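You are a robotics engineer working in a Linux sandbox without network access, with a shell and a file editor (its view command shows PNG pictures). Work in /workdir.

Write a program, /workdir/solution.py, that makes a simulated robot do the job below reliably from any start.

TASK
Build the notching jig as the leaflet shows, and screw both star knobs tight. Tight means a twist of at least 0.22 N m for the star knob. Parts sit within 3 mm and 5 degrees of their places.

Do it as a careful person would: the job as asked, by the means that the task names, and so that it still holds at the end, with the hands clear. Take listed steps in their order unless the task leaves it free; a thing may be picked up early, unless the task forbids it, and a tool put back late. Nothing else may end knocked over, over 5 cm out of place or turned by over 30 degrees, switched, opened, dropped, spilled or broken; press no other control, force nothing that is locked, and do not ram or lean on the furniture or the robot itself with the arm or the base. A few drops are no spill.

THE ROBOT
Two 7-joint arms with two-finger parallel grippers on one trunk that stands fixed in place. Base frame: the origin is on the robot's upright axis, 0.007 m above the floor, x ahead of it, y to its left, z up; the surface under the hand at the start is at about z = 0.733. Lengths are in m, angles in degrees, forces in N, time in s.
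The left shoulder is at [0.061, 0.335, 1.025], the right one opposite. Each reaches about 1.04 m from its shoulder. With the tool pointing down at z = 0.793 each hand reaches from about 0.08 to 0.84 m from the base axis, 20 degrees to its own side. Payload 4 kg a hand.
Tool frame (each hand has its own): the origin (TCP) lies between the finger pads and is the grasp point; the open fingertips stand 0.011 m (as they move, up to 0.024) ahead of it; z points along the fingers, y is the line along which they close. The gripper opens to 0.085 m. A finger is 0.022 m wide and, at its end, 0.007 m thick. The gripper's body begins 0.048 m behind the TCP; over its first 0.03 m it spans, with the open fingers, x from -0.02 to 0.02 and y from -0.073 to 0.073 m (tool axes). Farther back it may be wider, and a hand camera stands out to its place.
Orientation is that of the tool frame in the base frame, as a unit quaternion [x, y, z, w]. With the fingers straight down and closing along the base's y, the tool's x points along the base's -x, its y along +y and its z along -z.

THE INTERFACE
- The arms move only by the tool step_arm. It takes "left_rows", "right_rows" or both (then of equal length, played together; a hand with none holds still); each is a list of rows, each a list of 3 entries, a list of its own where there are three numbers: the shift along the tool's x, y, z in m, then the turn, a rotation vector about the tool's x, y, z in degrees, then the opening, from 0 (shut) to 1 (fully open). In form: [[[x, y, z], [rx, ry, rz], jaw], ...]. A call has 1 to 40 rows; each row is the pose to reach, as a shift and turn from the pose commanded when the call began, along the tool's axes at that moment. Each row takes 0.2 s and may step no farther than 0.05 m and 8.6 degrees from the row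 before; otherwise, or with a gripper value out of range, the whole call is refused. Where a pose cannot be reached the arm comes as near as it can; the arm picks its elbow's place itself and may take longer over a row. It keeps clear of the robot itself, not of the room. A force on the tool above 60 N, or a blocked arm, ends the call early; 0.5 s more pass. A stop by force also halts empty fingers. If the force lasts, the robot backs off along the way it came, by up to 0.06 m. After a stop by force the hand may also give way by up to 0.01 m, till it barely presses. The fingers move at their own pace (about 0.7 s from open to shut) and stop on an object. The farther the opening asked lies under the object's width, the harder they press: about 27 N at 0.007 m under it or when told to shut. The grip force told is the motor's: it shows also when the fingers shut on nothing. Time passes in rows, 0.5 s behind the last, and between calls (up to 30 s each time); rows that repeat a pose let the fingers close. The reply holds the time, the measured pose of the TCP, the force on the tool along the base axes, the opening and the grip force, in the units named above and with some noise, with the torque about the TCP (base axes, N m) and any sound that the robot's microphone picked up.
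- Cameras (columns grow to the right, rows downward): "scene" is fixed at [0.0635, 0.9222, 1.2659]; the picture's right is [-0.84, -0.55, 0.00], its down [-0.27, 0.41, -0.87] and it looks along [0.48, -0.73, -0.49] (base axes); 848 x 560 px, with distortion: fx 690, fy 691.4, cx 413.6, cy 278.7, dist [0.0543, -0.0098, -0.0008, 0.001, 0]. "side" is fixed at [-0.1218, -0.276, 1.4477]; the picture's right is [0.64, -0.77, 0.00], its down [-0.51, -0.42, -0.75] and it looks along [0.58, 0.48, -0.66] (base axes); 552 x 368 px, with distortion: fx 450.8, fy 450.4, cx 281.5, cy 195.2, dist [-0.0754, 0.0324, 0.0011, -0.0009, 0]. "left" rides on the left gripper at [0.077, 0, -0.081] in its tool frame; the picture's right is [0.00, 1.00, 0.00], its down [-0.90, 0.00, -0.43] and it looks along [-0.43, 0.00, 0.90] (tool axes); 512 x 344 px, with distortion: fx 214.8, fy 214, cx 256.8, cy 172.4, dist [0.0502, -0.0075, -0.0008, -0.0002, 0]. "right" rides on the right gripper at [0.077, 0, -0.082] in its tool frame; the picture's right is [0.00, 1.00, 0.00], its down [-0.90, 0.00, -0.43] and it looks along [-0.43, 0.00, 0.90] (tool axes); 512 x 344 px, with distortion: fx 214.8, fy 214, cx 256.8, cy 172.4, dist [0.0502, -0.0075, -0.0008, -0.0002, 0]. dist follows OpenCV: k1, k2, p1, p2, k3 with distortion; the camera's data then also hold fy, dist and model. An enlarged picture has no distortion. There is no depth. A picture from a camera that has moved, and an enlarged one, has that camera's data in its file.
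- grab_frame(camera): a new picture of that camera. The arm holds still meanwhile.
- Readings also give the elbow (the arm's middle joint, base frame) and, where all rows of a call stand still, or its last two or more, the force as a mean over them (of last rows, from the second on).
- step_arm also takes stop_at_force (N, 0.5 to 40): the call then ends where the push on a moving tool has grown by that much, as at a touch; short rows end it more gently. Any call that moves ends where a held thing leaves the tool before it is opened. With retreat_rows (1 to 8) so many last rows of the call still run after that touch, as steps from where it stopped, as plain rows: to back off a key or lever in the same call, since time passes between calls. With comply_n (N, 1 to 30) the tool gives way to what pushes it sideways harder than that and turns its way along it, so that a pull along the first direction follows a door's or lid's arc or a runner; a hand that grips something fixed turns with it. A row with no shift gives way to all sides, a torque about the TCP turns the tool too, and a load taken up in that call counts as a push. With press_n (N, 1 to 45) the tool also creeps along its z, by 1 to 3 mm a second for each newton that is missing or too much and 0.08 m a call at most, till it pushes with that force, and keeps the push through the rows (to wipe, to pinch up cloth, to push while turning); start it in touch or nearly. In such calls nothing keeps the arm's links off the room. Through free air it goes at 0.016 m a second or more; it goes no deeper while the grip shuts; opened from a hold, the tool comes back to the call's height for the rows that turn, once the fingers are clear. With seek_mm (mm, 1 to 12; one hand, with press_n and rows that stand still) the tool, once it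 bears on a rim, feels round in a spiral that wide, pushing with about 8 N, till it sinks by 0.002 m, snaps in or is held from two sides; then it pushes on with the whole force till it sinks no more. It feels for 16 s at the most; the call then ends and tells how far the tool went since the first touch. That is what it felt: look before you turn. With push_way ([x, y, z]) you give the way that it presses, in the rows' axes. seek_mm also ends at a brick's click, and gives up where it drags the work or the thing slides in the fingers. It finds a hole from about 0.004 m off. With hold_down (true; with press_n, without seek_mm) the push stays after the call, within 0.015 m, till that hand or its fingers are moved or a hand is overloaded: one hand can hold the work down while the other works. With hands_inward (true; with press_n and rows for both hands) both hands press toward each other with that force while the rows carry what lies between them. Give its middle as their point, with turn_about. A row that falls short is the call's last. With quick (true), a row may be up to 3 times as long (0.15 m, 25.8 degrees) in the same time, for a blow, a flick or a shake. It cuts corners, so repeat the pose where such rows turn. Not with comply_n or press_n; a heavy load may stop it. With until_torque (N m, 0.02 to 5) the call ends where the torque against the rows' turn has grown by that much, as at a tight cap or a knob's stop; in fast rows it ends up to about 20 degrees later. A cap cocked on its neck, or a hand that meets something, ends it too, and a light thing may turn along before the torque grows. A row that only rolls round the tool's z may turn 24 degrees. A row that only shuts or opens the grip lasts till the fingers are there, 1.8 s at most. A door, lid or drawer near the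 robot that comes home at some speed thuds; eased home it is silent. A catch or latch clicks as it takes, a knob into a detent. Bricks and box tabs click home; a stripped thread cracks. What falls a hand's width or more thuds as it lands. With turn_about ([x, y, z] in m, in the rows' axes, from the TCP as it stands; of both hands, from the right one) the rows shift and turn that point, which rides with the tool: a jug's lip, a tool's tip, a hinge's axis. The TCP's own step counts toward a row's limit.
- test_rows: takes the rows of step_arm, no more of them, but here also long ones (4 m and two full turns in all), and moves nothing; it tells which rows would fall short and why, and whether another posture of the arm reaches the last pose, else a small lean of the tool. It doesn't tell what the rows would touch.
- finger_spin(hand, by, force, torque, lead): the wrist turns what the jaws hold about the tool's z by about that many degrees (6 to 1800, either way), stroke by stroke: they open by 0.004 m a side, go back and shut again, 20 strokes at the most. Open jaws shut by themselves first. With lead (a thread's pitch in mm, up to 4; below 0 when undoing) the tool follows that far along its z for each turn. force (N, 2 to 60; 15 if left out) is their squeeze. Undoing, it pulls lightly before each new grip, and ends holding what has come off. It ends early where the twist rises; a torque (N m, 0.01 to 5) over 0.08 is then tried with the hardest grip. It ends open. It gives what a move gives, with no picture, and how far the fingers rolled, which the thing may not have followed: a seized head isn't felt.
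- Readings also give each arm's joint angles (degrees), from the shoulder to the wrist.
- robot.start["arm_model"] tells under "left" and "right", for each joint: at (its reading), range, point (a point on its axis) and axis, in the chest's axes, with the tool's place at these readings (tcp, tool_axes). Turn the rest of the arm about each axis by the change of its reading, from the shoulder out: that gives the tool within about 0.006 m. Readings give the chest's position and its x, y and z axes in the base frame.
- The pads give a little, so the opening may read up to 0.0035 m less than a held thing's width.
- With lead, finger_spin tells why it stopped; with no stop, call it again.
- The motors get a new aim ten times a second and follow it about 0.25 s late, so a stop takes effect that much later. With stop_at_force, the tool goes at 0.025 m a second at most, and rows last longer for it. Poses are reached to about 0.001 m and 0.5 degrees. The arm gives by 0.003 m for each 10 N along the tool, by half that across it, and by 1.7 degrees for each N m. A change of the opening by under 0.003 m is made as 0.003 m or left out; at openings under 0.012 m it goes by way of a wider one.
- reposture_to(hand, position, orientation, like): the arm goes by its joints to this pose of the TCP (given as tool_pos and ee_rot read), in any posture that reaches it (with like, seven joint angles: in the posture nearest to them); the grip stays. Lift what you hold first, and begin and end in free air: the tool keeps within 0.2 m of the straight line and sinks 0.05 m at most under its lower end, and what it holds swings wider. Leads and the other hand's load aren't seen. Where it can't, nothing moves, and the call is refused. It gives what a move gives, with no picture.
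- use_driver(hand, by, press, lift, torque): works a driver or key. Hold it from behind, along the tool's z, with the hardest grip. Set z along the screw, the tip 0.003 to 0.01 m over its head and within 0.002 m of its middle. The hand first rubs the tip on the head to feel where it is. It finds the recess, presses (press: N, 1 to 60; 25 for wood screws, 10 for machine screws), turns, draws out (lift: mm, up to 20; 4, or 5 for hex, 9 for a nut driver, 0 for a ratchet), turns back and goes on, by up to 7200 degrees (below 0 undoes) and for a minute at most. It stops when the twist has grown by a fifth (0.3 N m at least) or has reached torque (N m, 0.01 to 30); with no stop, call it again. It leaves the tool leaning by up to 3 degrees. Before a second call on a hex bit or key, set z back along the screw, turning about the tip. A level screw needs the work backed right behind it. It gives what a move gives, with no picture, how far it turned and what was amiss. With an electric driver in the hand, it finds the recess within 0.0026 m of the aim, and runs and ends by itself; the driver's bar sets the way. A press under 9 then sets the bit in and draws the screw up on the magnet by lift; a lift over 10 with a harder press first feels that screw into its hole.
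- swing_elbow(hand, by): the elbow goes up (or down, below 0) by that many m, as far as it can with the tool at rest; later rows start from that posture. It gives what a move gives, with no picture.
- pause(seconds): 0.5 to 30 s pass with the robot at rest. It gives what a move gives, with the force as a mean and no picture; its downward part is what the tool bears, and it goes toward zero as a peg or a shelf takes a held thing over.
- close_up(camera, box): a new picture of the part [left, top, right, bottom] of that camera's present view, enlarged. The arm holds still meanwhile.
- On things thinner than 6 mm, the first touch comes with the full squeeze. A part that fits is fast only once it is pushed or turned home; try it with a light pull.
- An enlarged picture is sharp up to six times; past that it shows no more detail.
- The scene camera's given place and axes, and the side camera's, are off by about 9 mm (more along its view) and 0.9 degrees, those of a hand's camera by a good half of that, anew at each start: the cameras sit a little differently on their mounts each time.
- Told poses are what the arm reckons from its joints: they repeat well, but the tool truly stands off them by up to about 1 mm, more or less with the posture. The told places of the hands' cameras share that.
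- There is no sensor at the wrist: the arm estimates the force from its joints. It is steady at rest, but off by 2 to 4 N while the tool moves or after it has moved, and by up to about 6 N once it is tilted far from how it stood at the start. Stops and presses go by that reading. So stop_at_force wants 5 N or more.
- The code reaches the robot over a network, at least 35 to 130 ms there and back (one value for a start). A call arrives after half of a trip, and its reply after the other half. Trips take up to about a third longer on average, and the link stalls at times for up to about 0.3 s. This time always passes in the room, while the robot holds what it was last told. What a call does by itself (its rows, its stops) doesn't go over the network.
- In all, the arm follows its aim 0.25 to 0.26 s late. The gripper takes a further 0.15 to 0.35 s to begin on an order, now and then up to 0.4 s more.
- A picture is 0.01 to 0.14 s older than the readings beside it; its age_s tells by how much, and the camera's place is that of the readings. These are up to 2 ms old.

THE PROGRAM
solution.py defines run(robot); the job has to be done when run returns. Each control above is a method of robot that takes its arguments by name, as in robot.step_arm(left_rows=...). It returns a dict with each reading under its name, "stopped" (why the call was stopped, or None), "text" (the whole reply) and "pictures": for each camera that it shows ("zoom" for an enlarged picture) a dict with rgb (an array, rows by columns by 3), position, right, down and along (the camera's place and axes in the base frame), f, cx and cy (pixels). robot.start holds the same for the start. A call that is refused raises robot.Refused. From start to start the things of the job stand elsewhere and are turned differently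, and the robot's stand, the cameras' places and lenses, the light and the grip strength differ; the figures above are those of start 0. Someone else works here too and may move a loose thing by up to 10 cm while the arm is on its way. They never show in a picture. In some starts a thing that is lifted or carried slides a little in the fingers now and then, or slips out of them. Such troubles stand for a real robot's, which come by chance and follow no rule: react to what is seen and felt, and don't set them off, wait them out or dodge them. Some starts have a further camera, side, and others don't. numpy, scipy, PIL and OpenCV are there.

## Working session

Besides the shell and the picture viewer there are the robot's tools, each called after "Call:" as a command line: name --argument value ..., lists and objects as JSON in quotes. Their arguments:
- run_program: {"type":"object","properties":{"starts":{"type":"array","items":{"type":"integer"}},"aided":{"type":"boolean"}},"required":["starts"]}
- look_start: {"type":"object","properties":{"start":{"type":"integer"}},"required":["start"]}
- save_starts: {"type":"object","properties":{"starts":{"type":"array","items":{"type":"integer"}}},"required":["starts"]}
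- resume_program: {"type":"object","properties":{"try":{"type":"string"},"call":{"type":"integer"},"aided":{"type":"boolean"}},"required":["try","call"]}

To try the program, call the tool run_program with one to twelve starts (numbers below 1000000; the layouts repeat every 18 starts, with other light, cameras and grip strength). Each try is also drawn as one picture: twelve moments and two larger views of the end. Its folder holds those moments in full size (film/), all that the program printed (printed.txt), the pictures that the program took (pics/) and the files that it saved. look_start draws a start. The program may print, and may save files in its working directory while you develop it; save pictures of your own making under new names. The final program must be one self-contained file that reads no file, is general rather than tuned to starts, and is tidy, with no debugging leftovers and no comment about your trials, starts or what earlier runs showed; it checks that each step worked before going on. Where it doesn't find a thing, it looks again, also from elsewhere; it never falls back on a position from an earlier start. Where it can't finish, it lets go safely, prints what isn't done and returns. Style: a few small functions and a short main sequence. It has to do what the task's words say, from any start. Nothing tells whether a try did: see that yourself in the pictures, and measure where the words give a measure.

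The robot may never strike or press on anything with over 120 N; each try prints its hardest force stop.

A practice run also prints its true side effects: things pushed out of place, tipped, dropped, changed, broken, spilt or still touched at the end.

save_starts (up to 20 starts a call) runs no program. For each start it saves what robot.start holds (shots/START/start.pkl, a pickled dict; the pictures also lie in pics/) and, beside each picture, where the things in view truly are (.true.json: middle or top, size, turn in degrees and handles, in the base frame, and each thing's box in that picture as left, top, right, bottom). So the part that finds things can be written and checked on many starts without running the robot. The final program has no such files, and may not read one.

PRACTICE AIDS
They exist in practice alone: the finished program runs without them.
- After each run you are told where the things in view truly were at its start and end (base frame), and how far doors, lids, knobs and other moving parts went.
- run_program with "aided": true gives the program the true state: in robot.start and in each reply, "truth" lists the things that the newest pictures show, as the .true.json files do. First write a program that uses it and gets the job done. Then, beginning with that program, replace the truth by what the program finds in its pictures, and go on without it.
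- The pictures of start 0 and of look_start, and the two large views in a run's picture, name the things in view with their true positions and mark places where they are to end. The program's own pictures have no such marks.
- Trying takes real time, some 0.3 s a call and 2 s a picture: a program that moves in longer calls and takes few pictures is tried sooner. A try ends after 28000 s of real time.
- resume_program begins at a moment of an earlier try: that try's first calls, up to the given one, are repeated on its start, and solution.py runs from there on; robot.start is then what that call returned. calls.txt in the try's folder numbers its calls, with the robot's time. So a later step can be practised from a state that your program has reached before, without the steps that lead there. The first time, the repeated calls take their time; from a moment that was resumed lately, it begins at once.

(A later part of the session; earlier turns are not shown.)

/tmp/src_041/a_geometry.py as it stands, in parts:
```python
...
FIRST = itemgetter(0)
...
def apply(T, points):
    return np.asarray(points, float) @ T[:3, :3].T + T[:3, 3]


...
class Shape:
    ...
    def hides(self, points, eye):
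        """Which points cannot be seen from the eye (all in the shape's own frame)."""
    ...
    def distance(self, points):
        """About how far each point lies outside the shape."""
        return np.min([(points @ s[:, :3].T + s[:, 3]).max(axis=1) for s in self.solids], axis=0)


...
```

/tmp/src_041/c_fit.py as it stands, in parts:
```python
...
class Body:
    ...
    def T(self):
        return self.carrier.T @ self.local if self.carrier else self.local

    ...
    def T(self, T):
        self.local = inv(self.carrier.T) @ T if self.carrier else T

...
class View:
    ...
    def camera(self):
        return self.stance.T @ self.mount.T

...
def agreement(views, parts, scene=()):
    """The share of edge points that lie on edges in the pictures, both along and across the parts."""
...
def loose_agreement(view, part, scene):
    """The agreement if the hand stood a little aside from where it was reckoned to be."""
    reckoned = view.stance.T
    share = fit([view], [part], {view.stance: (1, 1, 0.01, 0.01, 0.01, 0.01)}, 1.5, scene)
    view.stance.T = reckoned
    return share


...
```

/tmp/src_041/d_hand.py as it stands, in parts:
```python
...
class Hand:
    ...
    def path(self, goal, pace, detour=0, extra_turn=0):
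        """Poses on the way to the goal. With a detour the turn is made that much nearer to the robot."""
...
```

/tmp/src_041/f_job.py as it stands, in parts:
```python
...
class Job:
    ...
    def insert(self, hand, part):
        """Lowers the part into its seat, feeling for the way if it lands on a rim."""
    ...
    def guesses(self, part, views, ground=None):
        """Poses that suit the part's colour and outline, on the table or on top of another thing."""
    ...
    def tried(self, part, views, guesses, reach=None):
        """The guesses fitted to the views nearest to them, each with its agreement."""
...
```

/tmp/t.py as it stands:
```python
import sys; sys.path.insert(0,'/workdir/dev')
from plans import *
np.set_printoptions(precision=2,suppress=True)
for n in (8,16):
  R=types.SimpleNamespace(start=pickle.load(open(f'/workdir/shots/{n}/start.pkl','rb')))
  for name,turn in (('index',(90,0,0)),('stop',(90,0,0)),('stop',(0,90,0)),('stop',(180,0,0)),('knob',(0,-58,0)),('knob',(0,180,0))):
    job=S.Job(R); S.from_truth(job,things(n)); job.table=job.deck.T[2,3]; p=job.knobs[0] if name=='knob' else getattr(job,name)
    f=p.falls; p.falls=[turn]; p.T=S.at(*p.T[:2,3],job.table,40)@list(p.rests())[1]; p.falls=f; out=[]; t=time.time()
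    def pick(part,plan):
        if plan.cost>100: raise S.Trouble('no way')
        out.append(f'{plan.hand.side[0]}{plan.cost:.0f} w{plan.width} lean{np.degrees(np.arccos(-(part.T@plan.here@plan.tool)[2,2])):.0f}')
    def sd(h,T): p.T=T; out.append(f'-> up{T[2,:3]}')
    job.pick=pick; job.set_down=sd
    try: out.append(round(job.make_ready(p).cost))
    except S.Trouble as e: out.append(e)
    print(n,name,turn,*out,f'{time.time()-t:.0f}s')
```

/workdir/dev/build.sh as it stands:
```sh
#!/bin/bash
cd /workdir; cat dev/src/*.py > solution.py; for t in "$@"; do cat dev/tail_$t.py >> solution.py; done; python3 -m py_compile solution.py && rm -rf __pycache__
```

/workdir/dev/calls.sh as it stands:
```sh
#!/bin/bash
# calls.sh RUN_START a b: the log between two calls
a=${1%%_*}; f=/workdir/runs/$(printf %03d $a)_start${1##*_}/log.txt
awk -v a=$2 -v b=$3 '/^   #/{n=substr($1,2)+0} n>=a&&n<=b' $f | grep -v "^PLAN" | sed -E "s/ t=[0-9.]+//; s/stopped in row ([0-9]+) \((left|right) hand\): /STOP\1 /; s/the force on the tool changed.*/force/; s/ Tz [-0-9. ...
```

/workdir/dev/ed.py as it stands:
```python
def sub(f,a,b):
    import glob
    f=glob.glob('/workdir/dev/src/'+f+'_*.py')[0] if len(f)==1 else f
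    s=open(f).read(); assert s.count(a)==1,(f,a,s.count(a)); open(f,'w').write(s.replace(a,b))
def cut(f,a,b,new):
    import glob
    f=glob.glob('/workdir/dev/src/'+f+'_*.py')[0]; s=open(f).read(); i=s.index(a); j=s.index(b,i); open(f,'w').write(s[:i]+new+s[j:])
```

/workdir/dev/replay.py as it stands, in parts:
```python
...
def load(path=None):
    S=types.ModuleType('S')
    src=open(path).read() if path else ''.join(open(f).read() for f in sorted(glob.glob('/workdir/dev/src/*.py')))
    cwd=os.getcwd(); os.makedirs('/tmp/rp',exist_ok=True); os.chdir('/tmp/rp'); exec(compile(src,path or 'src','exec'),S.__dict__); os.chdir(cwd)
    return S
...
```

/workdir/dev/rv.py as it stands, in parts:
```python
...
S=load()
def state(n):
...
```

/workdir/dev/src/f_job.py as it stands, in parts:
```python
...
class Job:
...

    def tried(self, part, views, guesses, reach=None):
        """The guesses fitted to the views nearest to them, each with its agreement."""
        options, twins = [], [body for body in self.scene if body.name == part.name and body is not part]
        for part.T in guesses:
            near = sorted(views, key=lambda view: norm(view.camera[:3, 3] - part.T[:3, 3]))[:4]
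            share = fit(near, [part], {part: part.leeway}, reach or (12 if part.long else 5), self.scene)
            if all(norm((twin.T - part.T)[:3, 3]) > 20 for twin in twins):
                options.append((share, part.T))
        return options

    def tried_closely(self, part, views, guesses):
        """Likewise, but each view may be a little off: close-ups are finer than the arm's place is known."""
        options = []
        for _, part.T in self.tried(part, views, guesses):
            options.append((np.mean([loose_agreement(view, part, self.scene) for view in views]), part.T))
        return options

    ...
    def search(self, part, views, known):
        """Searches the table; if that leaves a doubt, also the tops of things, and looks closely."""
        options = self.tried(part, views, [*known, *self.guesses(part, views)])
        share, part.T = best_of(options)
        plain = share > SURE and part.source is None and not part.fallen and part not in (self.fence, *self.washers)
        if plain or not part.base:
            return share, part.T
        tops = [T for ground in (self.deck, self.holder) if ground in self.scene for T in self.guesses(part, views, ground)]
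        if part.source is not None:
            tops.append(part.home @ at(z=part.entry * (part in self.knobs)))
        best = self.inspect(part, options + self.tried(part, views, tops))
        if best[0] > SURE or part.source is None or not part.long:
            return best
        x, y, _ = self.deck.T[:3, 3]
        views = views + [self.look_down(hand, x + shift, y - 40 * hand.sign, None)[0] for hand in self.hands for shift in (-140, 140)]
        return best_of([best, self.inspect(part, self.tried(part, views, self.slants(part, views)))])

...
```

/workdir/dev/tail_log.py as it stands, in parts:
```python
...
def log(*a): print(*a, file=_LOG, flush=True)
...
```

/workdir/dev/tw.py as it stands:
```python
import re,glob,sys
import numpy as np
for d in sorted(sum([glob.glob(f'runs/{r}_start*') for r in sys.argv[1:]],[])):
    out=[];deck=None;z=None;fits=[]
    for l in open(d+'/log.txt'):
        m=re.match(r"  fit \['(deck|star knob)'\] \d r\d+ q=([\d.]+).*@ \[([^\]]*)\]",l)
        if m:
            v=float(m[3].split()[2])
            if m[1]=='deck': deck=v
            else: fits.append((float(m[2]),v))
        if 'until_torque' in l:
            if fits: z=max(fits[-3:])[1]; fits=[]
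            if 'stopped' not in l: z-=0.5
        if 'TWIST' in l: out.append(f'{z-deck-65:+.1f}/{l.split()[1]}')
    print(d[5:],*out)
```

Call:
run_program --starts '[48,50,51,53,54,56,60,64,70,74,77,88]'

```text
start 48: the program ran to its end; ended at 1042 s after 523 calls; force stops 0; side effects: none; picture: runs/042_start48/film.png
truly, at the start (base frame, m): jig deck middle [0.454, 0.189, 0.767], turned 27.0 degrees; low bridge middle [0.531, 0.498, 0.75], turned -15.0 degrees; dark index block middle [0.599, 0.02, 0.74], turned -27.0 degrees; notched fence middle [0.385, 0.369, 0.762], turned -176.0 degrees; stop block middle [0.343, -0.195, 0.755], turned 179.0 degrees; washer middle [0.524, -0.035, 0.756], turned -87.0 degrees; washer middle [0.526, -0.089, 0.756], turned -87.0 degrees; star knob middle [0.369, -0.112, 0.743], turned 142.0 degrees; star knob middle [0.386, -0.041, 0.743], turned 4.0 degrees; washer holder middle [0.526, -0.087, 0.745], turned -87.0 degrees; leaflet middle [0.785, 0.084, 0.864], turned -83.0 degrees
truly, at the end (base frame, m): jig deck middle [0.458, 0.189, 0.767], turned 26.0 degrees; low bridge middle [0.489, 0.126, 0.77], turned 26.0 degrees; dark index block middle [0.484, 0.255, 0.754], turned 26.0 degrees; notched fence middle [0.433, 0.241, 0.782], turned 26.0 degrees; stop block middle [0.372, 0.211, 0.779], turned -63.0 degrees; washer middle [0.321, 0.186, 0.794], turned -105.0 degrees; washer middle [0.546, 0.296, 0.794], turned -32.0 degrees; star knob middle [0.32, 0.185, 0.808], turned -106.0 degrees; star knob middle [0.545, 0.298, 0.808], turned 108.0 degrees; dark wedge middle [0.312, 0.639, 0.775], turned -87.0 degrees; dark wedge middle [0.309, 0.699, 0.775], turned -87.0 degrees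; wedge holder middle [0.31, 0.669, 0.746], turned -87.0 degrees
SLID fence 5; 0.1 TW 0.49; TW 0.54; 0.6 The jig is built and both star knobs are tight.

start 50: the program ran to its end; ended at 1027 s after 525 calls; force stops 0; side effects: none; picture: runs/042_start50/film.png
truly, at the start (base frame, m): jig deck middle [0.545, 0.065, 0.775], turned 175.0 degrees; low bridge middle [0.521, 0.386, 0.757], turned 157.0 degrees; dark index block middle [0.316, -0.088, 0.747], turned 161.0 degrees; notched fence middle [0.53, 0.252, 0.769], turned 170.0 degrees; stop block middle [0.428, -0.111, 0.762], turned 109.0 degrees; washer middle [0.624, -0.162, 0.764], turned -91.0 degrees; washer middle [0.623, -0.216, 0.764], turned -91.0 degrees; star knob middle [0.336, 0.117, 0.751], turned -20.0 degrees; star knob middle [0.53, -0.139, 0.751], turned 64.0 degrees; washer holder middle [0.623, -0.214, 0.753], turned -91.0 degrees
truly, at the end (base frame, m): jig deck middle [0.547, 0.064, 0.775], turned 175.0 degrees; low bridge middle [0.553, 0.133, 0.777], turned 175.0 degrees; dark index block middle [0.491, 0.02, 0.761], turned 175.0 degrees; notched fence middle [0.542, 0.006, 0.789], turned 175.0 degrees; stop block middle [0.61, 0.0, 0.786], turned 85.0 degrees; washer middle [0.418, 0.017, 0.802], turned -120.0 degrees; washer middle [0.666, -0.005, 0.802], turned -103.0 degrees; star knob middle [0.419, 0.018, 0.816], turned 34.0 degrees; star knob middle [0.665, -0.005, 0.816], turned 178.0 degrees; dark wedge middle [0.457, 0.544, 0.782], turned -96.0 degrees; dark wedge middle [0.464, 0.604, 0.782], turned -96.0 degrees; wedge holder middle [0.461, 0.574, 0.753], turned -96.0 degrees
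0.0 TW 0.57; TW 0.48; 0.8 The jig is built and both star knobs are tight.

start 51: the program ran to its end; ended at 1208 s after 617 calls; force stops 0; side effects: none; picture: runs/042_start51/film.png
truly, at the start (base frame, m): jig deck middle [0.37, 0.169, 0.766], turned -93.0 degrees; low bridge middle [0.47, 0.528, 0.749], turned 1.0 degrees; dark index block middle [0.699, -0.096, 0.739], turned -46.0 degrees; notched fence middle [0.518, 0.281, 0.761], turned 91.0 degrees; stop block middle [0.554, -0.014, 0.754], turned -3.0 degrees; washer middle [0.514, -0.106, 0.755], turned -100.0 degrees; washer middle [0.504, -0.16, 0.755], turned -100.0 degrees; star knob middle [0.379, -0.15, 0.742], turned -11.0 degrees; star knob middle [0.299, -0.095, 0.742], turned 38.0 degrees; leaflet middle [0.767, 0.18, 0.863], turned -90.0 degrees; washer holder middle [0.505, -0.158, 0.744], turned -100.0 degrees
truly, at the end (base frame, m): jig deck middle [0.372, 0.172, 0.766], turned -94.0 degrees; low bridge middle [0.302, 0.177, 0.769], turned -94.0 degrees; dark index block middle [0.416, 0.116, 0.753], turned 86.0 degrees; notched fence middle [0.43, 0.167, 0.781], turned -94.0 degrees; stop block middle [0.435, 0.235, 0.778], turned -5.0 degrees; washer middle [0.42, 0.043, 0.793], turned -49.0 degrees; washer middle [0.439, 0.292, 0.793], turned -148.0 degrees; star knob middle [0.438, 0.293, 0.807], turned 128.0 degrees; star knob middle [0.42, 0.044, 0.807], turned 125.0 degrees; dark wedge middle [0.282, 0.596, 0.774], turned -84.0 degrees; dark wedge middle [0.276, 0.656, 0.774], turned -84.0 degrees; wedge holder middle [0.279, 0.626, 0.745], turned -84.0 degrees
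SLID index block 2; 1.5 -0.0 SLID star knob 2; TW 0.47; @ 335 Trouble: the star knob is not where it was expected
TW 0.53; @ 550 Trouble: the bridge slipped out of the fingers
1.1 The jig is built and both star knobs are tight.

start 53: the program ran to its end; ended at 1148 s after 576 calls; force stops 0; side effects: none; picture: runs/042_start53/film.png
truly, at the start (base frame, m): jig deck middle [0.379, 0.262, 0.783], turned 101.0 degrees; low bridge middle [0.412, 0.566, 0.765], turned -171.0 degrees; dark index block middle [0.61, 0.188, 0.755], turned 33.0 degrees; notched fence middle [0.463, 0.482, 0.777], turned 2.0 degrees; stop block middle [0.405, -0.094, 0.77], turned 79.0 degrees; washer middle [0.595, -0.005, 0.772], turned -100.0 degrees; washer middle [0.585, -0.058, 0.772], turned -100.0 degrees; star knob middle [0.354, 0.042, 0.759], turned -131.0 degrees; star knob middle [0.43, 0.0, 0.759], turned 140.0 degrees; leaflet middle [0.759, 0.407, 0.879], turned -82.0 degrees; washer holder middle [0.586, -0.056, 0.761], turned -100.0 degrees; dark wedge middle [0.308, 0.69, 0.79], turned -84.0 degrees
truly, at the end (base frame, m): jig deck middle [0.377, 0.264, 0.783], turned 100.0 degrees; low bridge middle [0.446, 0.276, 0.785], turned 100.0 degrees; dark index block middle [0.321, 0.307, 0.769], turned 100.0 degrees; notched fence middle [0.32, 0.254, 0.797], turned 100.0 degrees; stop block middle [0.332, 0.187, 0.794], turned -170.0 degrees; washer middle [0.342, 0.131, 0.81], turned -23.0 degrees; washer middle [0.298, 0.377, 0.81], turned -14.0 degrees; star knob middle [0.299, 0.377, 0.824], turned 28.0 degrees; star knob middle [0.342, 0.129, 0.824], turned -112.0 degrees; dark wedge middle [0.308, 0.69, 0.79], turned -84.0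 degrees; dark wedge middle [0.301, 0.75, 0.79], turned -84.0 degrees; wedge holder middle [0.305, 0.72, 0.761], turned -84.0 degrees
@ 58 Trouble: the index block slipped out of the fingers
0.8 TW 0.49; TW 0.58; 1.7 1.2 The jig is built and both star knobs are tight.

start 54: the program ran to its end; ended at 1088 s after 546 calls; force stops 0; side effects: none; picture: runs/042_start54/film.png
truly, at the start (base frame, m): jig deck middle [0.355, 0.213, 0.775], turned 75.0 degrees; low bridge middle [0.515, 0.539, 0.758], turned -180.0 degrees; dark index block middle [0.508, 0.151, 0.748], turned -172.0 degrees; notched fence middle [0.496, 0.426, 0.77], turned 6.0 degrees; stop block middle [0.562, 0.303, 0.763], turned -140.0 degrees; washer middle [0.553, -0.045, 0.764], turned -109.0 degrees; washer middle [0.535, -0.096, 0.764], turned -109.0 degrees; star knob middle [0.372, -0.166, 0.751], turned -116.0 degrees; star knob middle [0.555, 0.102, 0.751], turned -34.0 degrees; washer holder middle [0.535, -0.094, 0.753], turned -109.0 degrees; dark wedge middle [0.395, 0.671, 0.783], turned -96.0 degrees; wedge holder middle [0.398, 0.701, 0.754], turned -96.0 degrees; dark wedge middle [0.4, 0.731, 0.783], turned -96.0 degrees; leaflet middle [0.778, 0.222, 0.871], turned -92.0 degrees
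truly, at the end (base frame, m): jig deck middle [0.353, 0.218, 0.775], turned 73.0 degrees; low bridge middle [0.42, 0.198, 0.778], turned 73.0 degrees; dark index block middle [0.323, 0.282, 0.762], turned 73.0 degrees; notched fence middle [0.298, 0.235, 0.79], turned 73.0 degrees; stop block middle [0.278, 0.17, 0.787], turned 163.0 degrees; washer middle [0.334, 0.355, 0.802], turned -36.0 degrees; washer middle [0.261, 0.115, 0.802], turned -55.0 degrees; star knob middle [0.262, 0.114, 0.816], turned -66.0 degrees; star knob middle [0.334, 0.356, 0.816], turned 77.0 degrees; dark wedge middle [0.395, 0.671, 0.783], turned -96.0 degrees; dark wedge middle [0.4, 0.731, 0.783], turned -96.0 degrees; wedge holder middle [0.398, 0.701, 0.754], turned -96.0 degrees
-0.3 TW 0.49; TW 0.53; 0.7 The jig is built and both star knobs are tight.

start 56: the program ran to its end; ended at 1143 s after 569 calls; force stops 0; side effects: none; picture: runs/042_start56/film.png
truly, at the start (base frame, m): jig deck middle [0.635, 0.183, 0.779], turned -147.0 degrees; low bridge middle [0.634, 0.541, 0.762], turned -166.0 degrees; dark index block middle [0.475, -0.192, 0.752], turned 6.0 degrees; notched fence middle [0.658, 0.407, 0.774], turned 1.0 degrees; stop block middle [0.664, -0.136, 0.767], turned -137.0 degrees; washer middle [0.794, -0.001, 0.768], turned -97.0 degrees; washer middle [0.788, -0.054, 0.768], turned -97.0 degrees; star knob middle [0.602, -0.008, 0.755], turned 165.0 degrees; star knob middle [0.503, -0.128, 0.755], turned 83.0 degrees
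truly, at the end (base frame, m): jig deck middle [0.598, 0.166, 0.779], turned -148.0 degrees; low bridge middle [0.561, 0.225, 0.782], turned -148.0 degrees; dark index block middle [0.579, 0.098, 0.766], turned 32.0 degrees; notched fence middle [0.629, 0.116, 0.794], turned -148.0 degrees; stop block middle [0.687, 0.152, 0.791], turned -58.0 degrees; washer middle [0.523, 0.051, 0.806], turned -38.0 degrees; washer middle [0.735, 0.182, 0.806], turned -24.0 degrees; star knob middle [0.522, 0.05, 0.82], turned -146.0 degrees; star knob middle [0.734, 0.182, 0.82], turned -151.0 degrees; dark wedge middle [0.467, 0.65, 0.787], turned -85.0 degrees; dark wedge middle [0.462, 0.71, 0.787], turned -85.0 degrees; wedge holder middle [0.464, 0.68, 0.758], turned -85.0 degrees
@ 59 Trouble: there is no way to handle the index block
0.8 TW 0.72; TW 0.45; 0.3 The jig is built and both star knobs are tight.

start 60: the program ran to its end; ended at 1227 s after 640 calls; force stops 0; side effects: none; picture: runs/042_start60/film.png
truly, at the start (base frame, m): jig deck middle [0.414, 0.248, 0.77], turned -86.0 degrees; low bridge middle [0.457, 0.623, 0.752], turned 7.0 degrees; dark index block middle [0.238, 0.235, 0.742], turned 120.0 degrees; notched fence middle [0.367, 0.494, 0.764], turned 21.0 degrees; stop block middle [0.457, -0.029, 0.757], turned -154.0 degrees; washer middle [0.547, 0.037, 0.759], turned -67.0 degrees; washer middle [0.568, -0.013, 0.759], turned -67.0 degrees; star knob middle [0.366, 0.028, 0.746], turned 48.0 degrees; star knob middle [0.387, -0.045, 0.746], turned -44.0 degrees; washer holder middle [0.567, -0.011, 0.748], turned -67.0 degrees; leaflet middle [0.758, 0.288, 0.866], turned -84.0 degrees; dark wedge middle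 [0.284, 0.7, 0.777], turned -86.0 degrees
truly, at the end (base frame, m): jig deck middle [0.413, 0.252, 0.77], turned -86.0 degrees; low bridge middle [0.344, 0.247, 0.772], turned 94.0 degrees; dark index block middle [0.465, 0.204, 0.756], turned 94.0 degrees; notched fence middle [0.471, 0.257, 0.784], turned -85.0 degrees; stop block middle [0.465, 0.325, 0.781], turned -176.0 degrees; washer middle [0.481, 0.132, 0.797], turned -12.0 degrees; washer middle [0.461, 0.38, 0.797], turned 46.0 degrees; star knob middle [0.46, 0.38, 0.811], turned -157.0 degrees; star knob middle [0.481, 0.133, 0.811], turned 61.0 degrees; dark wedge middle [0.284, 0.7, 0.777], turned -86.0 degrees; wedge holder middle [0.282, 0.73, 0.748], turned -86.0 degrees
SLID fence 4; 0.7 TW 0.19; TW 0.64; SLID star knob 7; TW 0.58; @ 524 Trouble: the bridge slipped out of the fingers
1.5 0.5 The jig is built and both star knobs are tight.

start 64: the program ran to its end; ended at 1052 s after 546 calls; force stops 0; side effects: none; picture: runs/042_start64/film.png
truly, at the start (base frame, m): jig deck middle [0.48, 0.294, 0.781], turned -83.0 degrees; low bridge middle [0.513, 0.583, 0.763], turned 29.0 degrees; dark index block middle [0.414, 0.078, 0.753], turned 92.0 degrees; notched fence middle [0.325, 0.393, 0.775], turned -85.0 degrees; stop block middle [0.64, 0.253, 0.768], turned 131.0 degrees; washer middle [0.592, 0.079, 0.77], turned -79.0 degrees; washer middle [0.603, 0.026, 0.77], turned -79.0 degrees; star knob middle [0.49, -0.087, 0.757], turned -155.0 degrees; star knob middle [0.653, 0.189, 0.757], turned 21.0 degrees; washer holder middle [0.602, 0.028, 0.759], turned -79.0 degrees; dark wedge middle [0.332, 0.74, 0.788], turned -83.0 degrees; leaflet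 middle [0.81, 0.302, 0.877], turned -84.0 degrees; wedge holder middle [0.328, 0.77, 0.759], turned -83.0 degrees
truly, at the end (base frame, m): jig deck middle [0.451, 0.263, 0.781], turned -85.0 degrees; low bridge middle [0.381, 0.257, 0.783], turned -85.0 degrees; dark index block middle [0.503, 0.216, 0.767], turned 95.0 degrees; notched fence middle [0.509, 0.268, 0.795], turned -85.0 degrees; stop block middle [0.503, 0.335, 0.792], turned 5.0 degrees; washer middle [0.519, 0.143, 0.808], turned -144.0 degrees; washer middle [0.498, 0.393, 0.808], turned 36.0 degrees; star knob middle [0.499, 0.393, 0.822], turned -11.0 degrees; star knob middle [0.518, 0.145, 0.822], turned 134.0 degrees; dark wedge middle [0.332, 0.74, 0.788], turned -83.0 degrees; wedge holder middle [0.328, 0.77, 0.759], turned -83.0 degrees
-0.3 TW 0.37; SLID star knob 2; SLID star knob 5; TW 0.55; SLID stop block 3; 0.9 The jig is built and both star knobs are tight.

start 70: the program ran to its end; ended at 1301 s after 663 calls; force stops 0; side effects: none; picture: runs/042_start70/film.png
truly, at the start (base frame, m): jig deck middle [0.656, 0.198, 0.771], turned 9.0 degrees; low bridge middle [0.873, 0.397, 0.753], turned -41.0 degrees; dark index block middle [0.398, -0.135, 0.743], turned 69.0 degrees; notched fence middle [0.776, 0.377, 0.765], turned -42.0 degrees; stop block middle [0.432, -0.071, 0.758], turned 168.0 degrees; washer middle [0.635, -0.092, 0.76], turned -127.0 degrees; washer middle [0.603, -0.135, 0.76], turned -127.0 degrees; star knob middle [0.502, 0.016, 0.747], turned 39.0 degrees; star knob middle [0.377, -0.015, 0.747], turned 76.0 degrees; washer holder middle [0.604, -0.134, 0.749], turned -127.0 degrees
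truly, at the end (base frame, m): jig deck middle [0.621, 0.216, 0.771], turned 8.0 degrees; low bridge middle [0.631, 0.146, 0.773], turned -172.0 degrees; dark index block middle [0.666, 0.27, 0.757], turned 8.0 degrees; notched fence middle [0.612, 0.274, 0.785], turned 8.0 degrees; stop block middle [0.545, 0.264, 0.782], turned -82.0 degrees; washer middle [0.736, 0.291, 0.798], turned -66.0 degrees; washer middle [0.488, 0.256, 0.798], turned -73.0 degrees; star knob middle [0.735, 0.292, 0.812], turned 158.0 degrees; star knob middle [0.487, 0.256, 0.812], turned 155.0 degrees
SLID fence 3; 1.6 1.3 SLID washer 2; TW 0.06; TW 0.53; SLID star knob 6; TW 0.46; @ 536 Trouble: the bridge slipped out of the fingers
0.5 The jig is built and both star knobs are tight.

start 74: the program ran to its end; ended at 1093 s after 533 calls; force stops 0; side effects: none; picture: runs/042_start74/film.png
truly, at the start (base frame, m): jig deck middle [0.635, 0.183, 0.774], turned -147.0 degrees; low bridge middle [0.634, 0.541, 0.756], turned -166.0 degrees; dark index block middle [0.475, -0.192, 0.746], turned 6.0 degrees; notched fence middle [0.658, 0.407, 0.768], turned 1.0 degrees; stop block middle [0.664, -0.136, 0.761], turned -137.0 degrees; washer middle [0.794, -0.001, 0.763], turned -97.0 degrees; washer middle [0.788, -0.054, 0.763], turned -97.0 degrees; star knob middle [0.602, -0.008, 0.75], turned 165.0 degrees; star knob middle [0.503, -0.128, 0.75], turned 83.0 degrees
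truly, at the end (base frame, m): jig deck middle [0.6, 0.167, 0.774], turned -150.0 degrees; low bridge middle [0.565, 0.227, 0.776], turned -150.0 degrees; dark index block middle [0.579, 0.099, 0.76], turned 30.0 degrees; notched fence middle [0.628, 0.116, 0.788], turned -150.0 degrees; stop block middle [0.687, 0.15, 0.785], turned -60.0 degrees; washer middle [0.52, 0.053, 0.801], turned -40.0 degrees; washer middle [0.736, 0.179, 0.801], turned -24.0 degrees; star knob middle [0.519, 0.053, 0.815], turned -142.0 degrees; star knob middle [0.736, 0.178, 0.815], turned -142.0 degrees; dark wedge middle [0.467, 0.65, 0.781], turned -85.0 degrees; dark wedge middle [0.462, 0.71, 0.781], turned -85.0 degrees; wedge holder middle [0.464, 0.68, 0.752], turned -85.0 degrees
0.3 TW 0.46; TW 0.4; 0.6 The jig is built and both star knobs are tight.

start 77: the program ran to its end; ended at 1119 s after 562 calls; force stops 0; side effects: none; picture: runs/042_start77/film.png
truly, at the start (base frame, m): jig deck middle [0.673, 0.183, 0.771], turned -105.0 degrees; low bridge middle [0.618, 0.527, 0.753], turned -162.0 degrees; dark index block middle [0.537, -0.044, 0.743], turned 24.0 degrees; notched fence middle [0.669, 0.392, 0.765], turned 3.0 degrees; stop block middle [0.564, -0.223, 0.758], turned -139.0 degrees; washer middle [0.774, -0.047, 0.76], turned -97.0 degrees; washer middle [0.767, -0.1, 0.76], turned -97.0 degrees; star knob middle [0.48, 0.261, 0.747], turned -19.0 degrees; star knob middle [0.549, -0.137, 0.747], turned -81.0 degrees; washer holder middle [0.768, -0.098, 0.749], turned -97.0 degrees
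truly, at the end (base frame, m): jig deck middle [0.636, 0.168, 0.771], turned -105.0 degrees; low bridge middle [0.569, 0.186, 0.773], turned 75.0 degrees; dark index block middle [0.669, 0.104, 0.757], turned 74.0 degrees; notched fence middle [0.692, 0.152, 0.785], turned -105.0 degrees; stop block middle [0.71, 0.217, 0.782], turned -16.0 degrees; washer middle [0.659, 0.031, 0.798], turned -28.0 degrees; washer middle [0.725, 0.272, 0.798], turned 4.0 degrees; star knob middle [0.66, 0.033, 0.812], turned 43.0 degrees; star knob middle [0.727, 0.274, 0.812], turned 42.0 degrees; dark wedge middle [0.506, 0.63, 0.778], turned -84.0 degrees; dark wedge middle [0.5, 0.69, 0.778], turned -84.0 degrees; wedge holder middle [0.503, 0.66, 0.749], turned -84.0 degrees
SLID fence 4; 1.6 0.9 TW 0.45; SLID star knob 5; TW 0.6; 1.1 The jig is built and both star knobs are tight.

start 88: the program ran to its end; ended at 1082 s after 550 calls; force stops 0; side effects: none; picture: runs/042_start88/film.png
truly, at the start (base frame, m): jig deck middle [0.656, 0.198, 0.785], turned 9.0 degrees; low bridge middle [0.873, 0.397, 0.767], turned -41.0 degrees; dark index block middle [0.398, -0.135, 0.757], turned 69.0 degrees; notched fence middle [0.776, 0.377, 0.779], turned -42.0 degrees; stop block middle [0.432, -0.071, 0.772], turned 168.0 degrees; washer middle [0.635, -0.092, 0.774], turned -127.0 degrees; washer middle [0.603, -0.135, 0.774], turned -127.0 degrees; star knob middle [0.502, 0.016, 0.761], turned 39.0 degrees; star knob middle [0.377, -0.015, 0.761], turned 76.0 degrees; washer holder middle [0.604, -0.134, 0.763], turned -127.0 degrees
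truly, at the end (base frame, m): jig deck middle [0.623, 0.215, 0.785], turned 9.0 degrees; low bridge middle [0.634, 0.145, 0.787], turned 9.0 degrees; dark index block middle [0.667, 0.27, 0.771], turned 9.0 degrees; notched fence middle [0.613, 0.272, 0.799], turned 9.0 degrees; stop block middle [0.546, 0.261, 0.796], turned -81.0 degrees; washer middle [0.737, 0.292, 0.812], turned -98.0 degrees; washer middle [0.49, 0.252, 0.812], turned -96.0 degrees; star knob middle [0.736, 0.293, 0.826], turned 153.0 degrees; star knob middle [0.489, 0.252, 0.826], turned 150.0 degrees
0.3 TW 0.74; TW 0.57; 0.5 The jig is built and both star knobs are tight.
```

```bash
cd /workdir; dev/calls.sh 42_56 30 85 170 | grep -v "^ #\|leaflet\|SURVEY" | grep -v "fit \[deck" | head -40; python3 dev/tw.py 42 2>&1 | tail -26 | cut -c1-120
```

```text
CALIBRATE [left] call 31
SEARCH [washer holder] call 45
SEARCH [bridge] call 45
 tried bridge 16 0.89[635. 541. 743.][0. -0. 1.] 0.53[658. 407. 742.][0. -0. 1.]
SEARCH [fence] call 45
 tried fence 24 0.92[659. 407. 742.][0. 0. 1.] 0.79[659. 407. 742.][-0. -0. 1.]
 tried fence 40 0.36[652. 414. 762.][-0. 0. 1.] 0.34[659. 392. 772.][-0. -1. -0.]
INSPECT [fence] call 45
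 tried fence 8 0.92[659. 407. 742.][0. -0. 1.] 0.73[659. 407. 742.][-0. 0. 1.]
SEARCH [stop block] call 50
 tried stop block 8 0.66[665. -135. 742.][0. -0. 1.] 0.53[665. -135. 790.][0. 0. -1.]
INSPECT [stop block] call 50
 tried stop block 8 0.56[664. -137. 742.][0. 0. 1.] 0.42[664. -137. 790.][0. 0. -1.]
 tried stop block 48 0.68[664. -136. 741.][0. 0.01 1.] 0.38[667. -127. 740.][0.18 0.1 0.98]
SEARCH [star knob] call 55
 tried star knob 80 0.78[503. -131. 742.][0. -0. 1.] 0.78[503. -131. 742.][-0. -0. 1.]
SEARCH [star knob] call 55
 tried star knob 80 0.69[603. -8. 742.][-0. 0. 1.] 0.69[602. -8. 742.][-0. 0. 1.]
INSPECT [star knob] call 55
 tried star knob 8 0.50[603. -9. 742.][-0. 0. 1.] 0.50[603. -9. 742.][-0. 0. 1.]
 tried star knob 48 0.62[604. -12. 743.][-0.11 -0.05 0.99] 0.61[604. -12. 743.][-0.11 -0.05 0.99]
SEARCH [index block] call 59
 tried index block 24 0.74[788. 415. 742.][-0. 0. 1.] 0.68[564. 52. 745.][-0. 1. -0.]
MOUNT [index block] call 59
RELAY [index block] call 59
DRAG [index block] call 59
TROUBLE there is no way to handle the index block 59
RECOVER [] call 59
TAKE_STOCK [] call 60
 tried stop block 1 0.72[664. -135. 742.][0. 0. 1.]
SEARCH [stop block] call 77
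 tried stop block 9 0.72[664. -135. 742.][0. 0. 1.] 0.72[664. -135. 742.][0. 0. 1.]
INSPECT [stop block] call 77
 tried stop block 8 0.59[665. -137. 742.][0. 0. 1.] 0.57[665. -137. 742.][0. 0. 1.]
 tried index block 1 0.67[787. 415. 742.][-0. 0. 1.]
SEARCH [index block] call 81
 tried index block 25 0.77[477. -194. 742.][0. 0. 1.] 0.70[432. 642. 745.][-0. 1. -0.]
MOUNT [index block] call 81
 plan 4.05 left [-0. 0. -31.92 0. 0. 0.] 0.0
PICK [index block] call 81
```

```bash
cd /workdir && cat dev/ranks.py | head -30; cat dev/tw.py | head -20; for n in "index block" "star knob" "stop block"; do echo "== $n"; for f in runs/0{37,42}*/log.txt; do awk -v n="$n" '/^MOUNT/{exit} $0 ~ "^SEARCH \\[."n {getline; gsub(/\[[^]]*\]/," "); printf "%s/%s ", $(NF-1), $NF}' $f; echo -n "| "; done; echo; done; grep -h "fit \['deck'\] 4 r2" runs/042*/log.txt | awk '{printf "%s ", $5}'
```

```text
"""ranks.py RUN_START...: rank of the true place of each part among the colour candidates of the first survey, and its score against the best false one"""
import sys,json; sys.path.insert(0,'/workdir/dev')
from rv import *
for n in sys.argv[1:]:
    job,recs,view=state(n); V=[view(i) for i in [i for i,r in enumerate(recs) if r[0]=='close_up'][:8]]
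    truth={}
    for f in glob.glob('/workdir/shots/%d/pics/*.true.json'%(int(n.split('_')[1])%18)):
        d=json.load(open(f))
        for t in (d if isinstance(d,list) else d['things']): truth.setdefault(t['name'],set()).add(tuple(np.round(t['centre'][:2],3)))
    for p in job.steps: p.T=None
    out=[]
    for part,name in ((job.index,'dark index block'),(job.knobs[0],'star knob'),(job.stop,'stop block'),(job.fence,'notched fence'),(job.bridge,'low bridge')):
        got=[]; so=sorted
        S.sorted=lambda x,**k:(got.append(so(x,**k)),got[-1])[1]
        next(job.guesses(part,V),None); del S.sorted
        c=[(s,p) for s,p,_ in got[0] if not any(b.gap(np.array([[*p,job.table+part.waist]]))<0 for b in job.scene)]
        tp=1000*np.array(list(truth.get(name,[(0,0)])))
        hit=[np.linalg.norm(tp-p,axis=1).min()<(40 if part.long else 15) for s,p in c]
        out.append(f"{part.name[:5]} {[k for k,h in enumerate(hit) if h][:len(tp)]} {[round(float(s),2) for (s,p),h in zip(c,hit) if h][:len(tp)]}/{max([s for (s,p),h in zip(c,hit) if not h],default=0):.2f}")
    print(n,' | '.join(out),flush=True)
import re,glob,sys
import numpy as np
for d in sorted(sum([glob.glob(f'runs/{r}_start*') for r in sys.argv[1:]],[])):
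    out=[];deck=None;z=None;fits=[]
    for l in open(d+'/log.txt'):
        m=re.match(r"  fit \['(deck|star knob)'\] \d r\d+ q=([\d.]+).*@ \[([^\]]*)\]",l)
        if m:
            v=float(m[3].split()[2])
            if m[1]=='deck': deck=v
            else: fits.append((float(m[2]),v))
        if 'until_torque' in l:
            if fits: z=max(fits[-3:])[1]; fits=[]
            if 'stopped' not in l: z-=0.5
        if 'TWIST' in l: out.append(f'{z-deck-65:+.1f}/{l.split()[1]}')
    print(d[5:],*out)
== index block
0.88/0.83 | 0.86/0.60 | 0.93/0.73 | 0.92/0.79 | 0.93/0.83 | 0.83/0.63 | 0.79/0.59 | 0.94/0.52 | 0.83/0.57 | 0.84/0.71 | 0.84/0.59 | 0.81/0.71 | 0.86/0.52 | 0.87/0.71 | 0.72/0.63 | 0.88/0.63 | 0.91/0.86 | 0.74/0.68 | 0.82/0.50 | 0.80/0.61 | 0.85/0.63 | 0.92/0.81 | 0.87/0.66 | 0.84/0.63 | 
== star knob
0.89/0.89 0.88/0.88 | 0.84/0.84 0.84/0.84 | 0.88/0.86 0.85/0.84 | 0.88/0.87 0.84/0.84 | 0.91/0.90 0.84/0.84 | 0.88/0.88 0.88/0.74 | 0.75/0.75 0.71/0.71 | 0.78/0.75 0.75/0.75 | 0.87/0.86 0.80/0.80 | 0.85/0.84 0.84/0.84 | 0.88/0.88 0.84/0.84 | 0.83/0.83 0.82/0.82 | 0.83/0.82 0.82/0.82 | 0.85/0.85 0.79/0.78 | 0.84/0.83 0.82/0.81 | 0.82/0.82 0.81/0.80 | 0.84/0.84 0.84/0.83 | 0.78/0.78 0.69/0.69 | 0.81/0.80 0.80/0.79 | 0.86/0.86 0.82/0.82 | 0.84/0.83 0.80/0.80 | 0.87/0.86 0.84/0.83 | 0.89/0.89 0.82/0.82 | 0.88/0.87 0.85/0.84 | 
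== stop block
0.88/0.66 | 0.84/0.64 | 0.92/0.77 | 0.94/0.73 | 0.89/0.73 | 0.88/0.69 | 0.81/0.64 | 0.86/0.63 | 0.87/0.64 | 0.97/0.77 | 0.93/0.75 | 0.83/0.64 | 0.87/0.72 | 0.93/0.75 | 0.85/0.61 | 0.92/0.80 | 0.91/0.68 | 0.66/0.53 | 0.87/0.67 | 0.85/0.66 | 0.97/0.77 | 0.89/0.70 | 0.90/0.74 | 0.95/0.72 | 
q=0.98 q=0.96 q=0.97 q=0.97 q=0.94 q=0.97 q=0.99 q=0.97 q=0.97 q=0.97 q=0.88 q=0.90 q=0.98 q=0.97 q=0.91 q=0.97 q=0.91 q=0.98 q=0.94 q=0.92 q=0.95 q=0.95 q=0.89 q=0.98 
```

```bash
cd /workdir && cat > dev/margins.py <<'E'
"""margins.py RUN_START...: first survey: share of the true index/knob against the best false ones (with how deep they sit in others)"""
import sys,json; sys.path.insert(0,'/workdir/dev')
from rv import *
from multiprocessing import Pool
def one(n):
    job,recs,view=state(n); V=[view(i) for i in [i for i,r in enumerate(recs) if r[0]=='close_up'][:8]]
    truth={}
    for f in glob.glob('/workdir/shots/%d/pics/*.true.json'%(int(n.split('_')[1])%18)):
        d=json.load(open(f))
        for t in (d if isinstance(d,list) else d['things']): truth.setdefault(t['name'],set()).add(tuple(np.round(t['centre'][:2],3)))
    p=job.index; p.T=None; tp=1000*np.array(list(truth['dark index block']))[0]
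    o=sorted(job.tried(p,V,list(job.guesses(p,V))),key=S.FIRST,reverse=True)
    def inside(T):
        P=S.apply(T,p.shape.edges[:,:3]); return np.mean(np.min([b.shape.distance(S.apply(np.linalg.inv(b.T),P)) for b in job.scene if b is not p],axis=0)<-1.5)
    near=lambda T: np.linalg.norm(S.apply(T,(0,0,9))[:2]-tp)<15
    t=[q for q,T in o if near(T) and T[2,2]>.9][:1]; w=[q for q,T in o if near(T) and T[2,2]<.9][:1]
    f=[(q,T) for q,T in o if not near(T)]
    return f"{n} true {np.round(t,2)} rest {np.round(w,2)} false "+' '.join(f'{q:.2f}{T[:2,3].round()}{inside(T):.1f}' for q,T in f[:3] if q>.55)
if __name__=='__main__':
    with Pool(2) as P:
        for s in P.imap(one,sys.argv[1:]): print(s,flush=True)
E
timeout 570 python3 dev/margins.py $(ls runs | grep -E "^0(37|42)" | sed 's/^0//; s/start//') 2>&1 | grep true
```

```text
37_36 true [0.88] rest [0.5] false 0.83[364. 403.]0.2 0.80[609. 444.]0.5 0.78[591. 445.]0.5
37_37 true [0.86] rest [0.49] false 0.60[303. 317.]0.3 0.59[321. 317.]0.3
37_40 true [0.93] rest [0.34] false 0.73[738. 406.]0.3
37_43 true [0.92] rest [0.57] false 0.79[331. 353.]0.4 0.79[349. 357.]0.4 0.77[254. 156.]0.0
37_44 true [0.93] rest [0.51] false 0.83[371. 303.]0.4 0.77[389. 300.]0.4
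37_45 true [0.83] rest [0.63] false 
37_46 true [0.79] rest [0.5] false 0.59[341. 714.]0.0
37_47 true [0.94] rest [0.52] false 
37_49 true [0.83] rest [0.53] false 0.57[408. 576.]0.0 0.56[307. 302.]0.4 0.56[426. 575.]0.0
37_52 true [0.84] rest [0.41] false 0.71[745. 413.]0.4 0.61[848. 303.]0.4 0.61[834. 314.]0.4
37_57 true [0.84] rest [0.38] false 0.59[460.  59.]0.0 0.57[463.  41.]0.0
37_59 true [0.81] rest [0.5] false 0.71[726. 402.]0.4 0.71[744. 403.]0.4
42_48 true [0.86] rest [0.41] false 
42_50 true [0.87] rest [0.49] false 0.71[678. 636.]0.0 0.70[696. 635.]0.0
42_51 true [0.72] rest [0.49] false 0.63[293. 586.]0.0 0.62[311. 588.]0.0 0.58[309. 586.]0.0
42_53 true [0.88] rest [0.35] false 0.63[468. 152.]0.0 0.62[473. 134.]0.0
42_54 true [0.91] rest [0.43] false 0.86[645. 450.]0.2 0.85[627. 448.]0.2 0.77[325. 352.]0.0
42_56 true [0.68] rest [0.35] false 0.74[788. 415.]0.2 0.68[564.  52.]0.0 0.68[574.  37.]0.0
42_60 true [0.82] rest [0.35] false 
42_64 true [0.8] rest [0.4] false 0.61[335. 350.]0.4 0.59[325. 493.]0.2
42_70 true [0.85] rest [0.46] false 0.63[858. 580.]0.0 0.63[844. 591.]0.0 0.59[859. 578.]0.0
42_74 true [0.92] rest [0.45] false 0.81[790. 415.]0.2 0.80[808. 416.]0.2 0.58[740. 415.]0.4
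42_77 true [0.87] rest [0.54] false 0.66[735. 403.]0.4 0.66[717. 403.]0.4 0.59[ 777. -180.]0.0
```

```bash
cd /workdir && cat > /tmp/e.py <<'E'
import sys; sys.path.insert(0,'dev')
from ed import *
sub('f','''                options.append((share, part.T))
        return options
''','''                options.append((share - self.doubt(part, near), part.T))
        return options
''')
sub('f','''            options.append((np.mean([loose_agreement(view, part, self.scene) for view in views]), part.T))
''','''            share = np.mean([loose_agreement(view, part, self.scene) for view in views])
            options.append((share - self.doubt(part, views), part.T))
''')
sub('f','''    def tried(self, part, views, guesses, reach=None):
''','''    def doubt(self, part, views):
        """How much less an agreement is worth because other things hide the part."""
        points, others = apply(part.T, part.shape.edges[::10, :3]), set(self.scene) - {part}
        hidden = [np.any([body.hides(points, view.camera[:3, 3]) for body in others], axis=0) for view in views]
        return np.mean(hidden) ** 2 / 2

    def tried(self, part, views, guesses, reach=None):
''')
sub('f','''part not in (self.fence, *self.washers)''','''part in (self.bridge, self.stop, *self.knobs)''')
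E
python3 /tmp/e.py; cat >> dev/tail_log.py <<'E'
_tc = Job.tried_closely
def _tried_closely(self, part, views, guesses):
    o = _tc(self, part, views, guesses)
    if o: log('  CLOSELY', part.name, len(o), *[f'{q:.2f}{T[:3, 3].round()}{T[2, :3]}' for q, T in sorted(o, key=FIRST, reverse=True)[:1]])
    return o
Job.tried_closely = _tried_closely
E
timeout 570 python3 dev/margins.py $(ls runs | grep -E "^0(37|42)" | sed 's/^0//; s/start//') 2>&1 | grep true
```

```text
37_36 true [0.88] rest [0.5] false 
37_37 true [0.86] rest [0.49] false 
37_40 true [0.93] rest [0.34] false 
37_43 true [0.92] rest [0.57] false 
37_44 true [0.93] rest [0.51] false 
37_45 true [0.83] rest [0.63] false 
37_46 true [0.79] rest [0.5] false 0.59[341. 714.]0.0
37_47 true [0.94] rest [0.52] false 
37_49 true [0.83] rest [0.53] false 0.57[408. 576.]0.0 0.56[426. 575.]0.0
37_52 true [0.84] rest [0.41] false 0.59[871. 568.]0.0
37_57 true [0.84] rest [0.38] false 
37_59 true [0.81] rest [0.5] false 
42_48 true [0.86] rest [0.41] false 
42_50 true [0.87] rest [0.49] false 0.71[678. 636.]0.0 0.70[696. 635.]0.0
42_51 true [0.72] rest [0.49] false 0.63[293. 586.]0.0 0.62[311. 588.]0.0 0.58[309. 586.]0.0
42_53 true [0.88] rest [0.35] false 
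42_54 true [0.91] rest [0.43] false 0.60[645. 450.]0.2 0.58[627. 448.]0.2
42_56 true [0.68] rest [0.35] false 
42_60 true [0.82] rest [0.35] false 
42_64 true [0.8] rest [0.4] false 
42_70 true [0.85] rest [0.46] false 0.63[858. 580.]0.0 0.63[844. 591.]0.0 0.59[859. 578.]0.0
42_74 true [0.92] rest [0.45] false 
42_77 true [0.87] rest [0.54] false 
42_88 true [0.84] rest [0.48] false 
```

```bash
cd /workdir && for n in "index block" washer "star knob" "stop block" fence bridge; do echo -n "$n: "; cat runs/0{32,37,42}*/log.txt | awk -v n="$n" '/^CHECK_SEAT/{c=($0 ~ n); b=0} c && $0 ~ "fit \\[."n {match($0,/q=[0-9.]+/); q=substr($0,RSTART+2,RLENGTH-2)+0; if(q>b)b=q} c && /^   #/ && b>0 {print b; c=0}' | sort -n | head -6 | tr '\n' ' '; echo; done; dev/build.sh log
```

```text
index block: 0.74 0.76 0.76 0.77 0.78 0.79 
washer: 0.83 0.85 0.86 0.86 0.87 0.87 
star knob: 0.74 0.8 0.81 0.82 0.82 0.83 
stop block: 0.84 0.85 0.86 0.87 0.87 0.88 
fence: 0.48 0.8 0.81 0.85 0.86 0.86 
bridge: 0.77 0.77 0.79 0.8 0.81 0.83 
```

```bash
cd /workdir && cat > /tmp/e.py <<'E'
import sys; sys.path.insert(0,'dev')
from ed import *
sub('f','''options.append((share - self.doubt(part, near), part.T))''','''options.append((share if reach else share - self.doubt(part, near), part.T))''')
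sub('f','''nearest to them, each with its agreement."""''','''nearest to them, each with its agreement.
        A reach tells that the part is known to be within that distance."""''')
E
python3 /tmp/e.py; dev/build.sh log; cp -r dev/src /tmp/src_043
```

```text
(no output)
```

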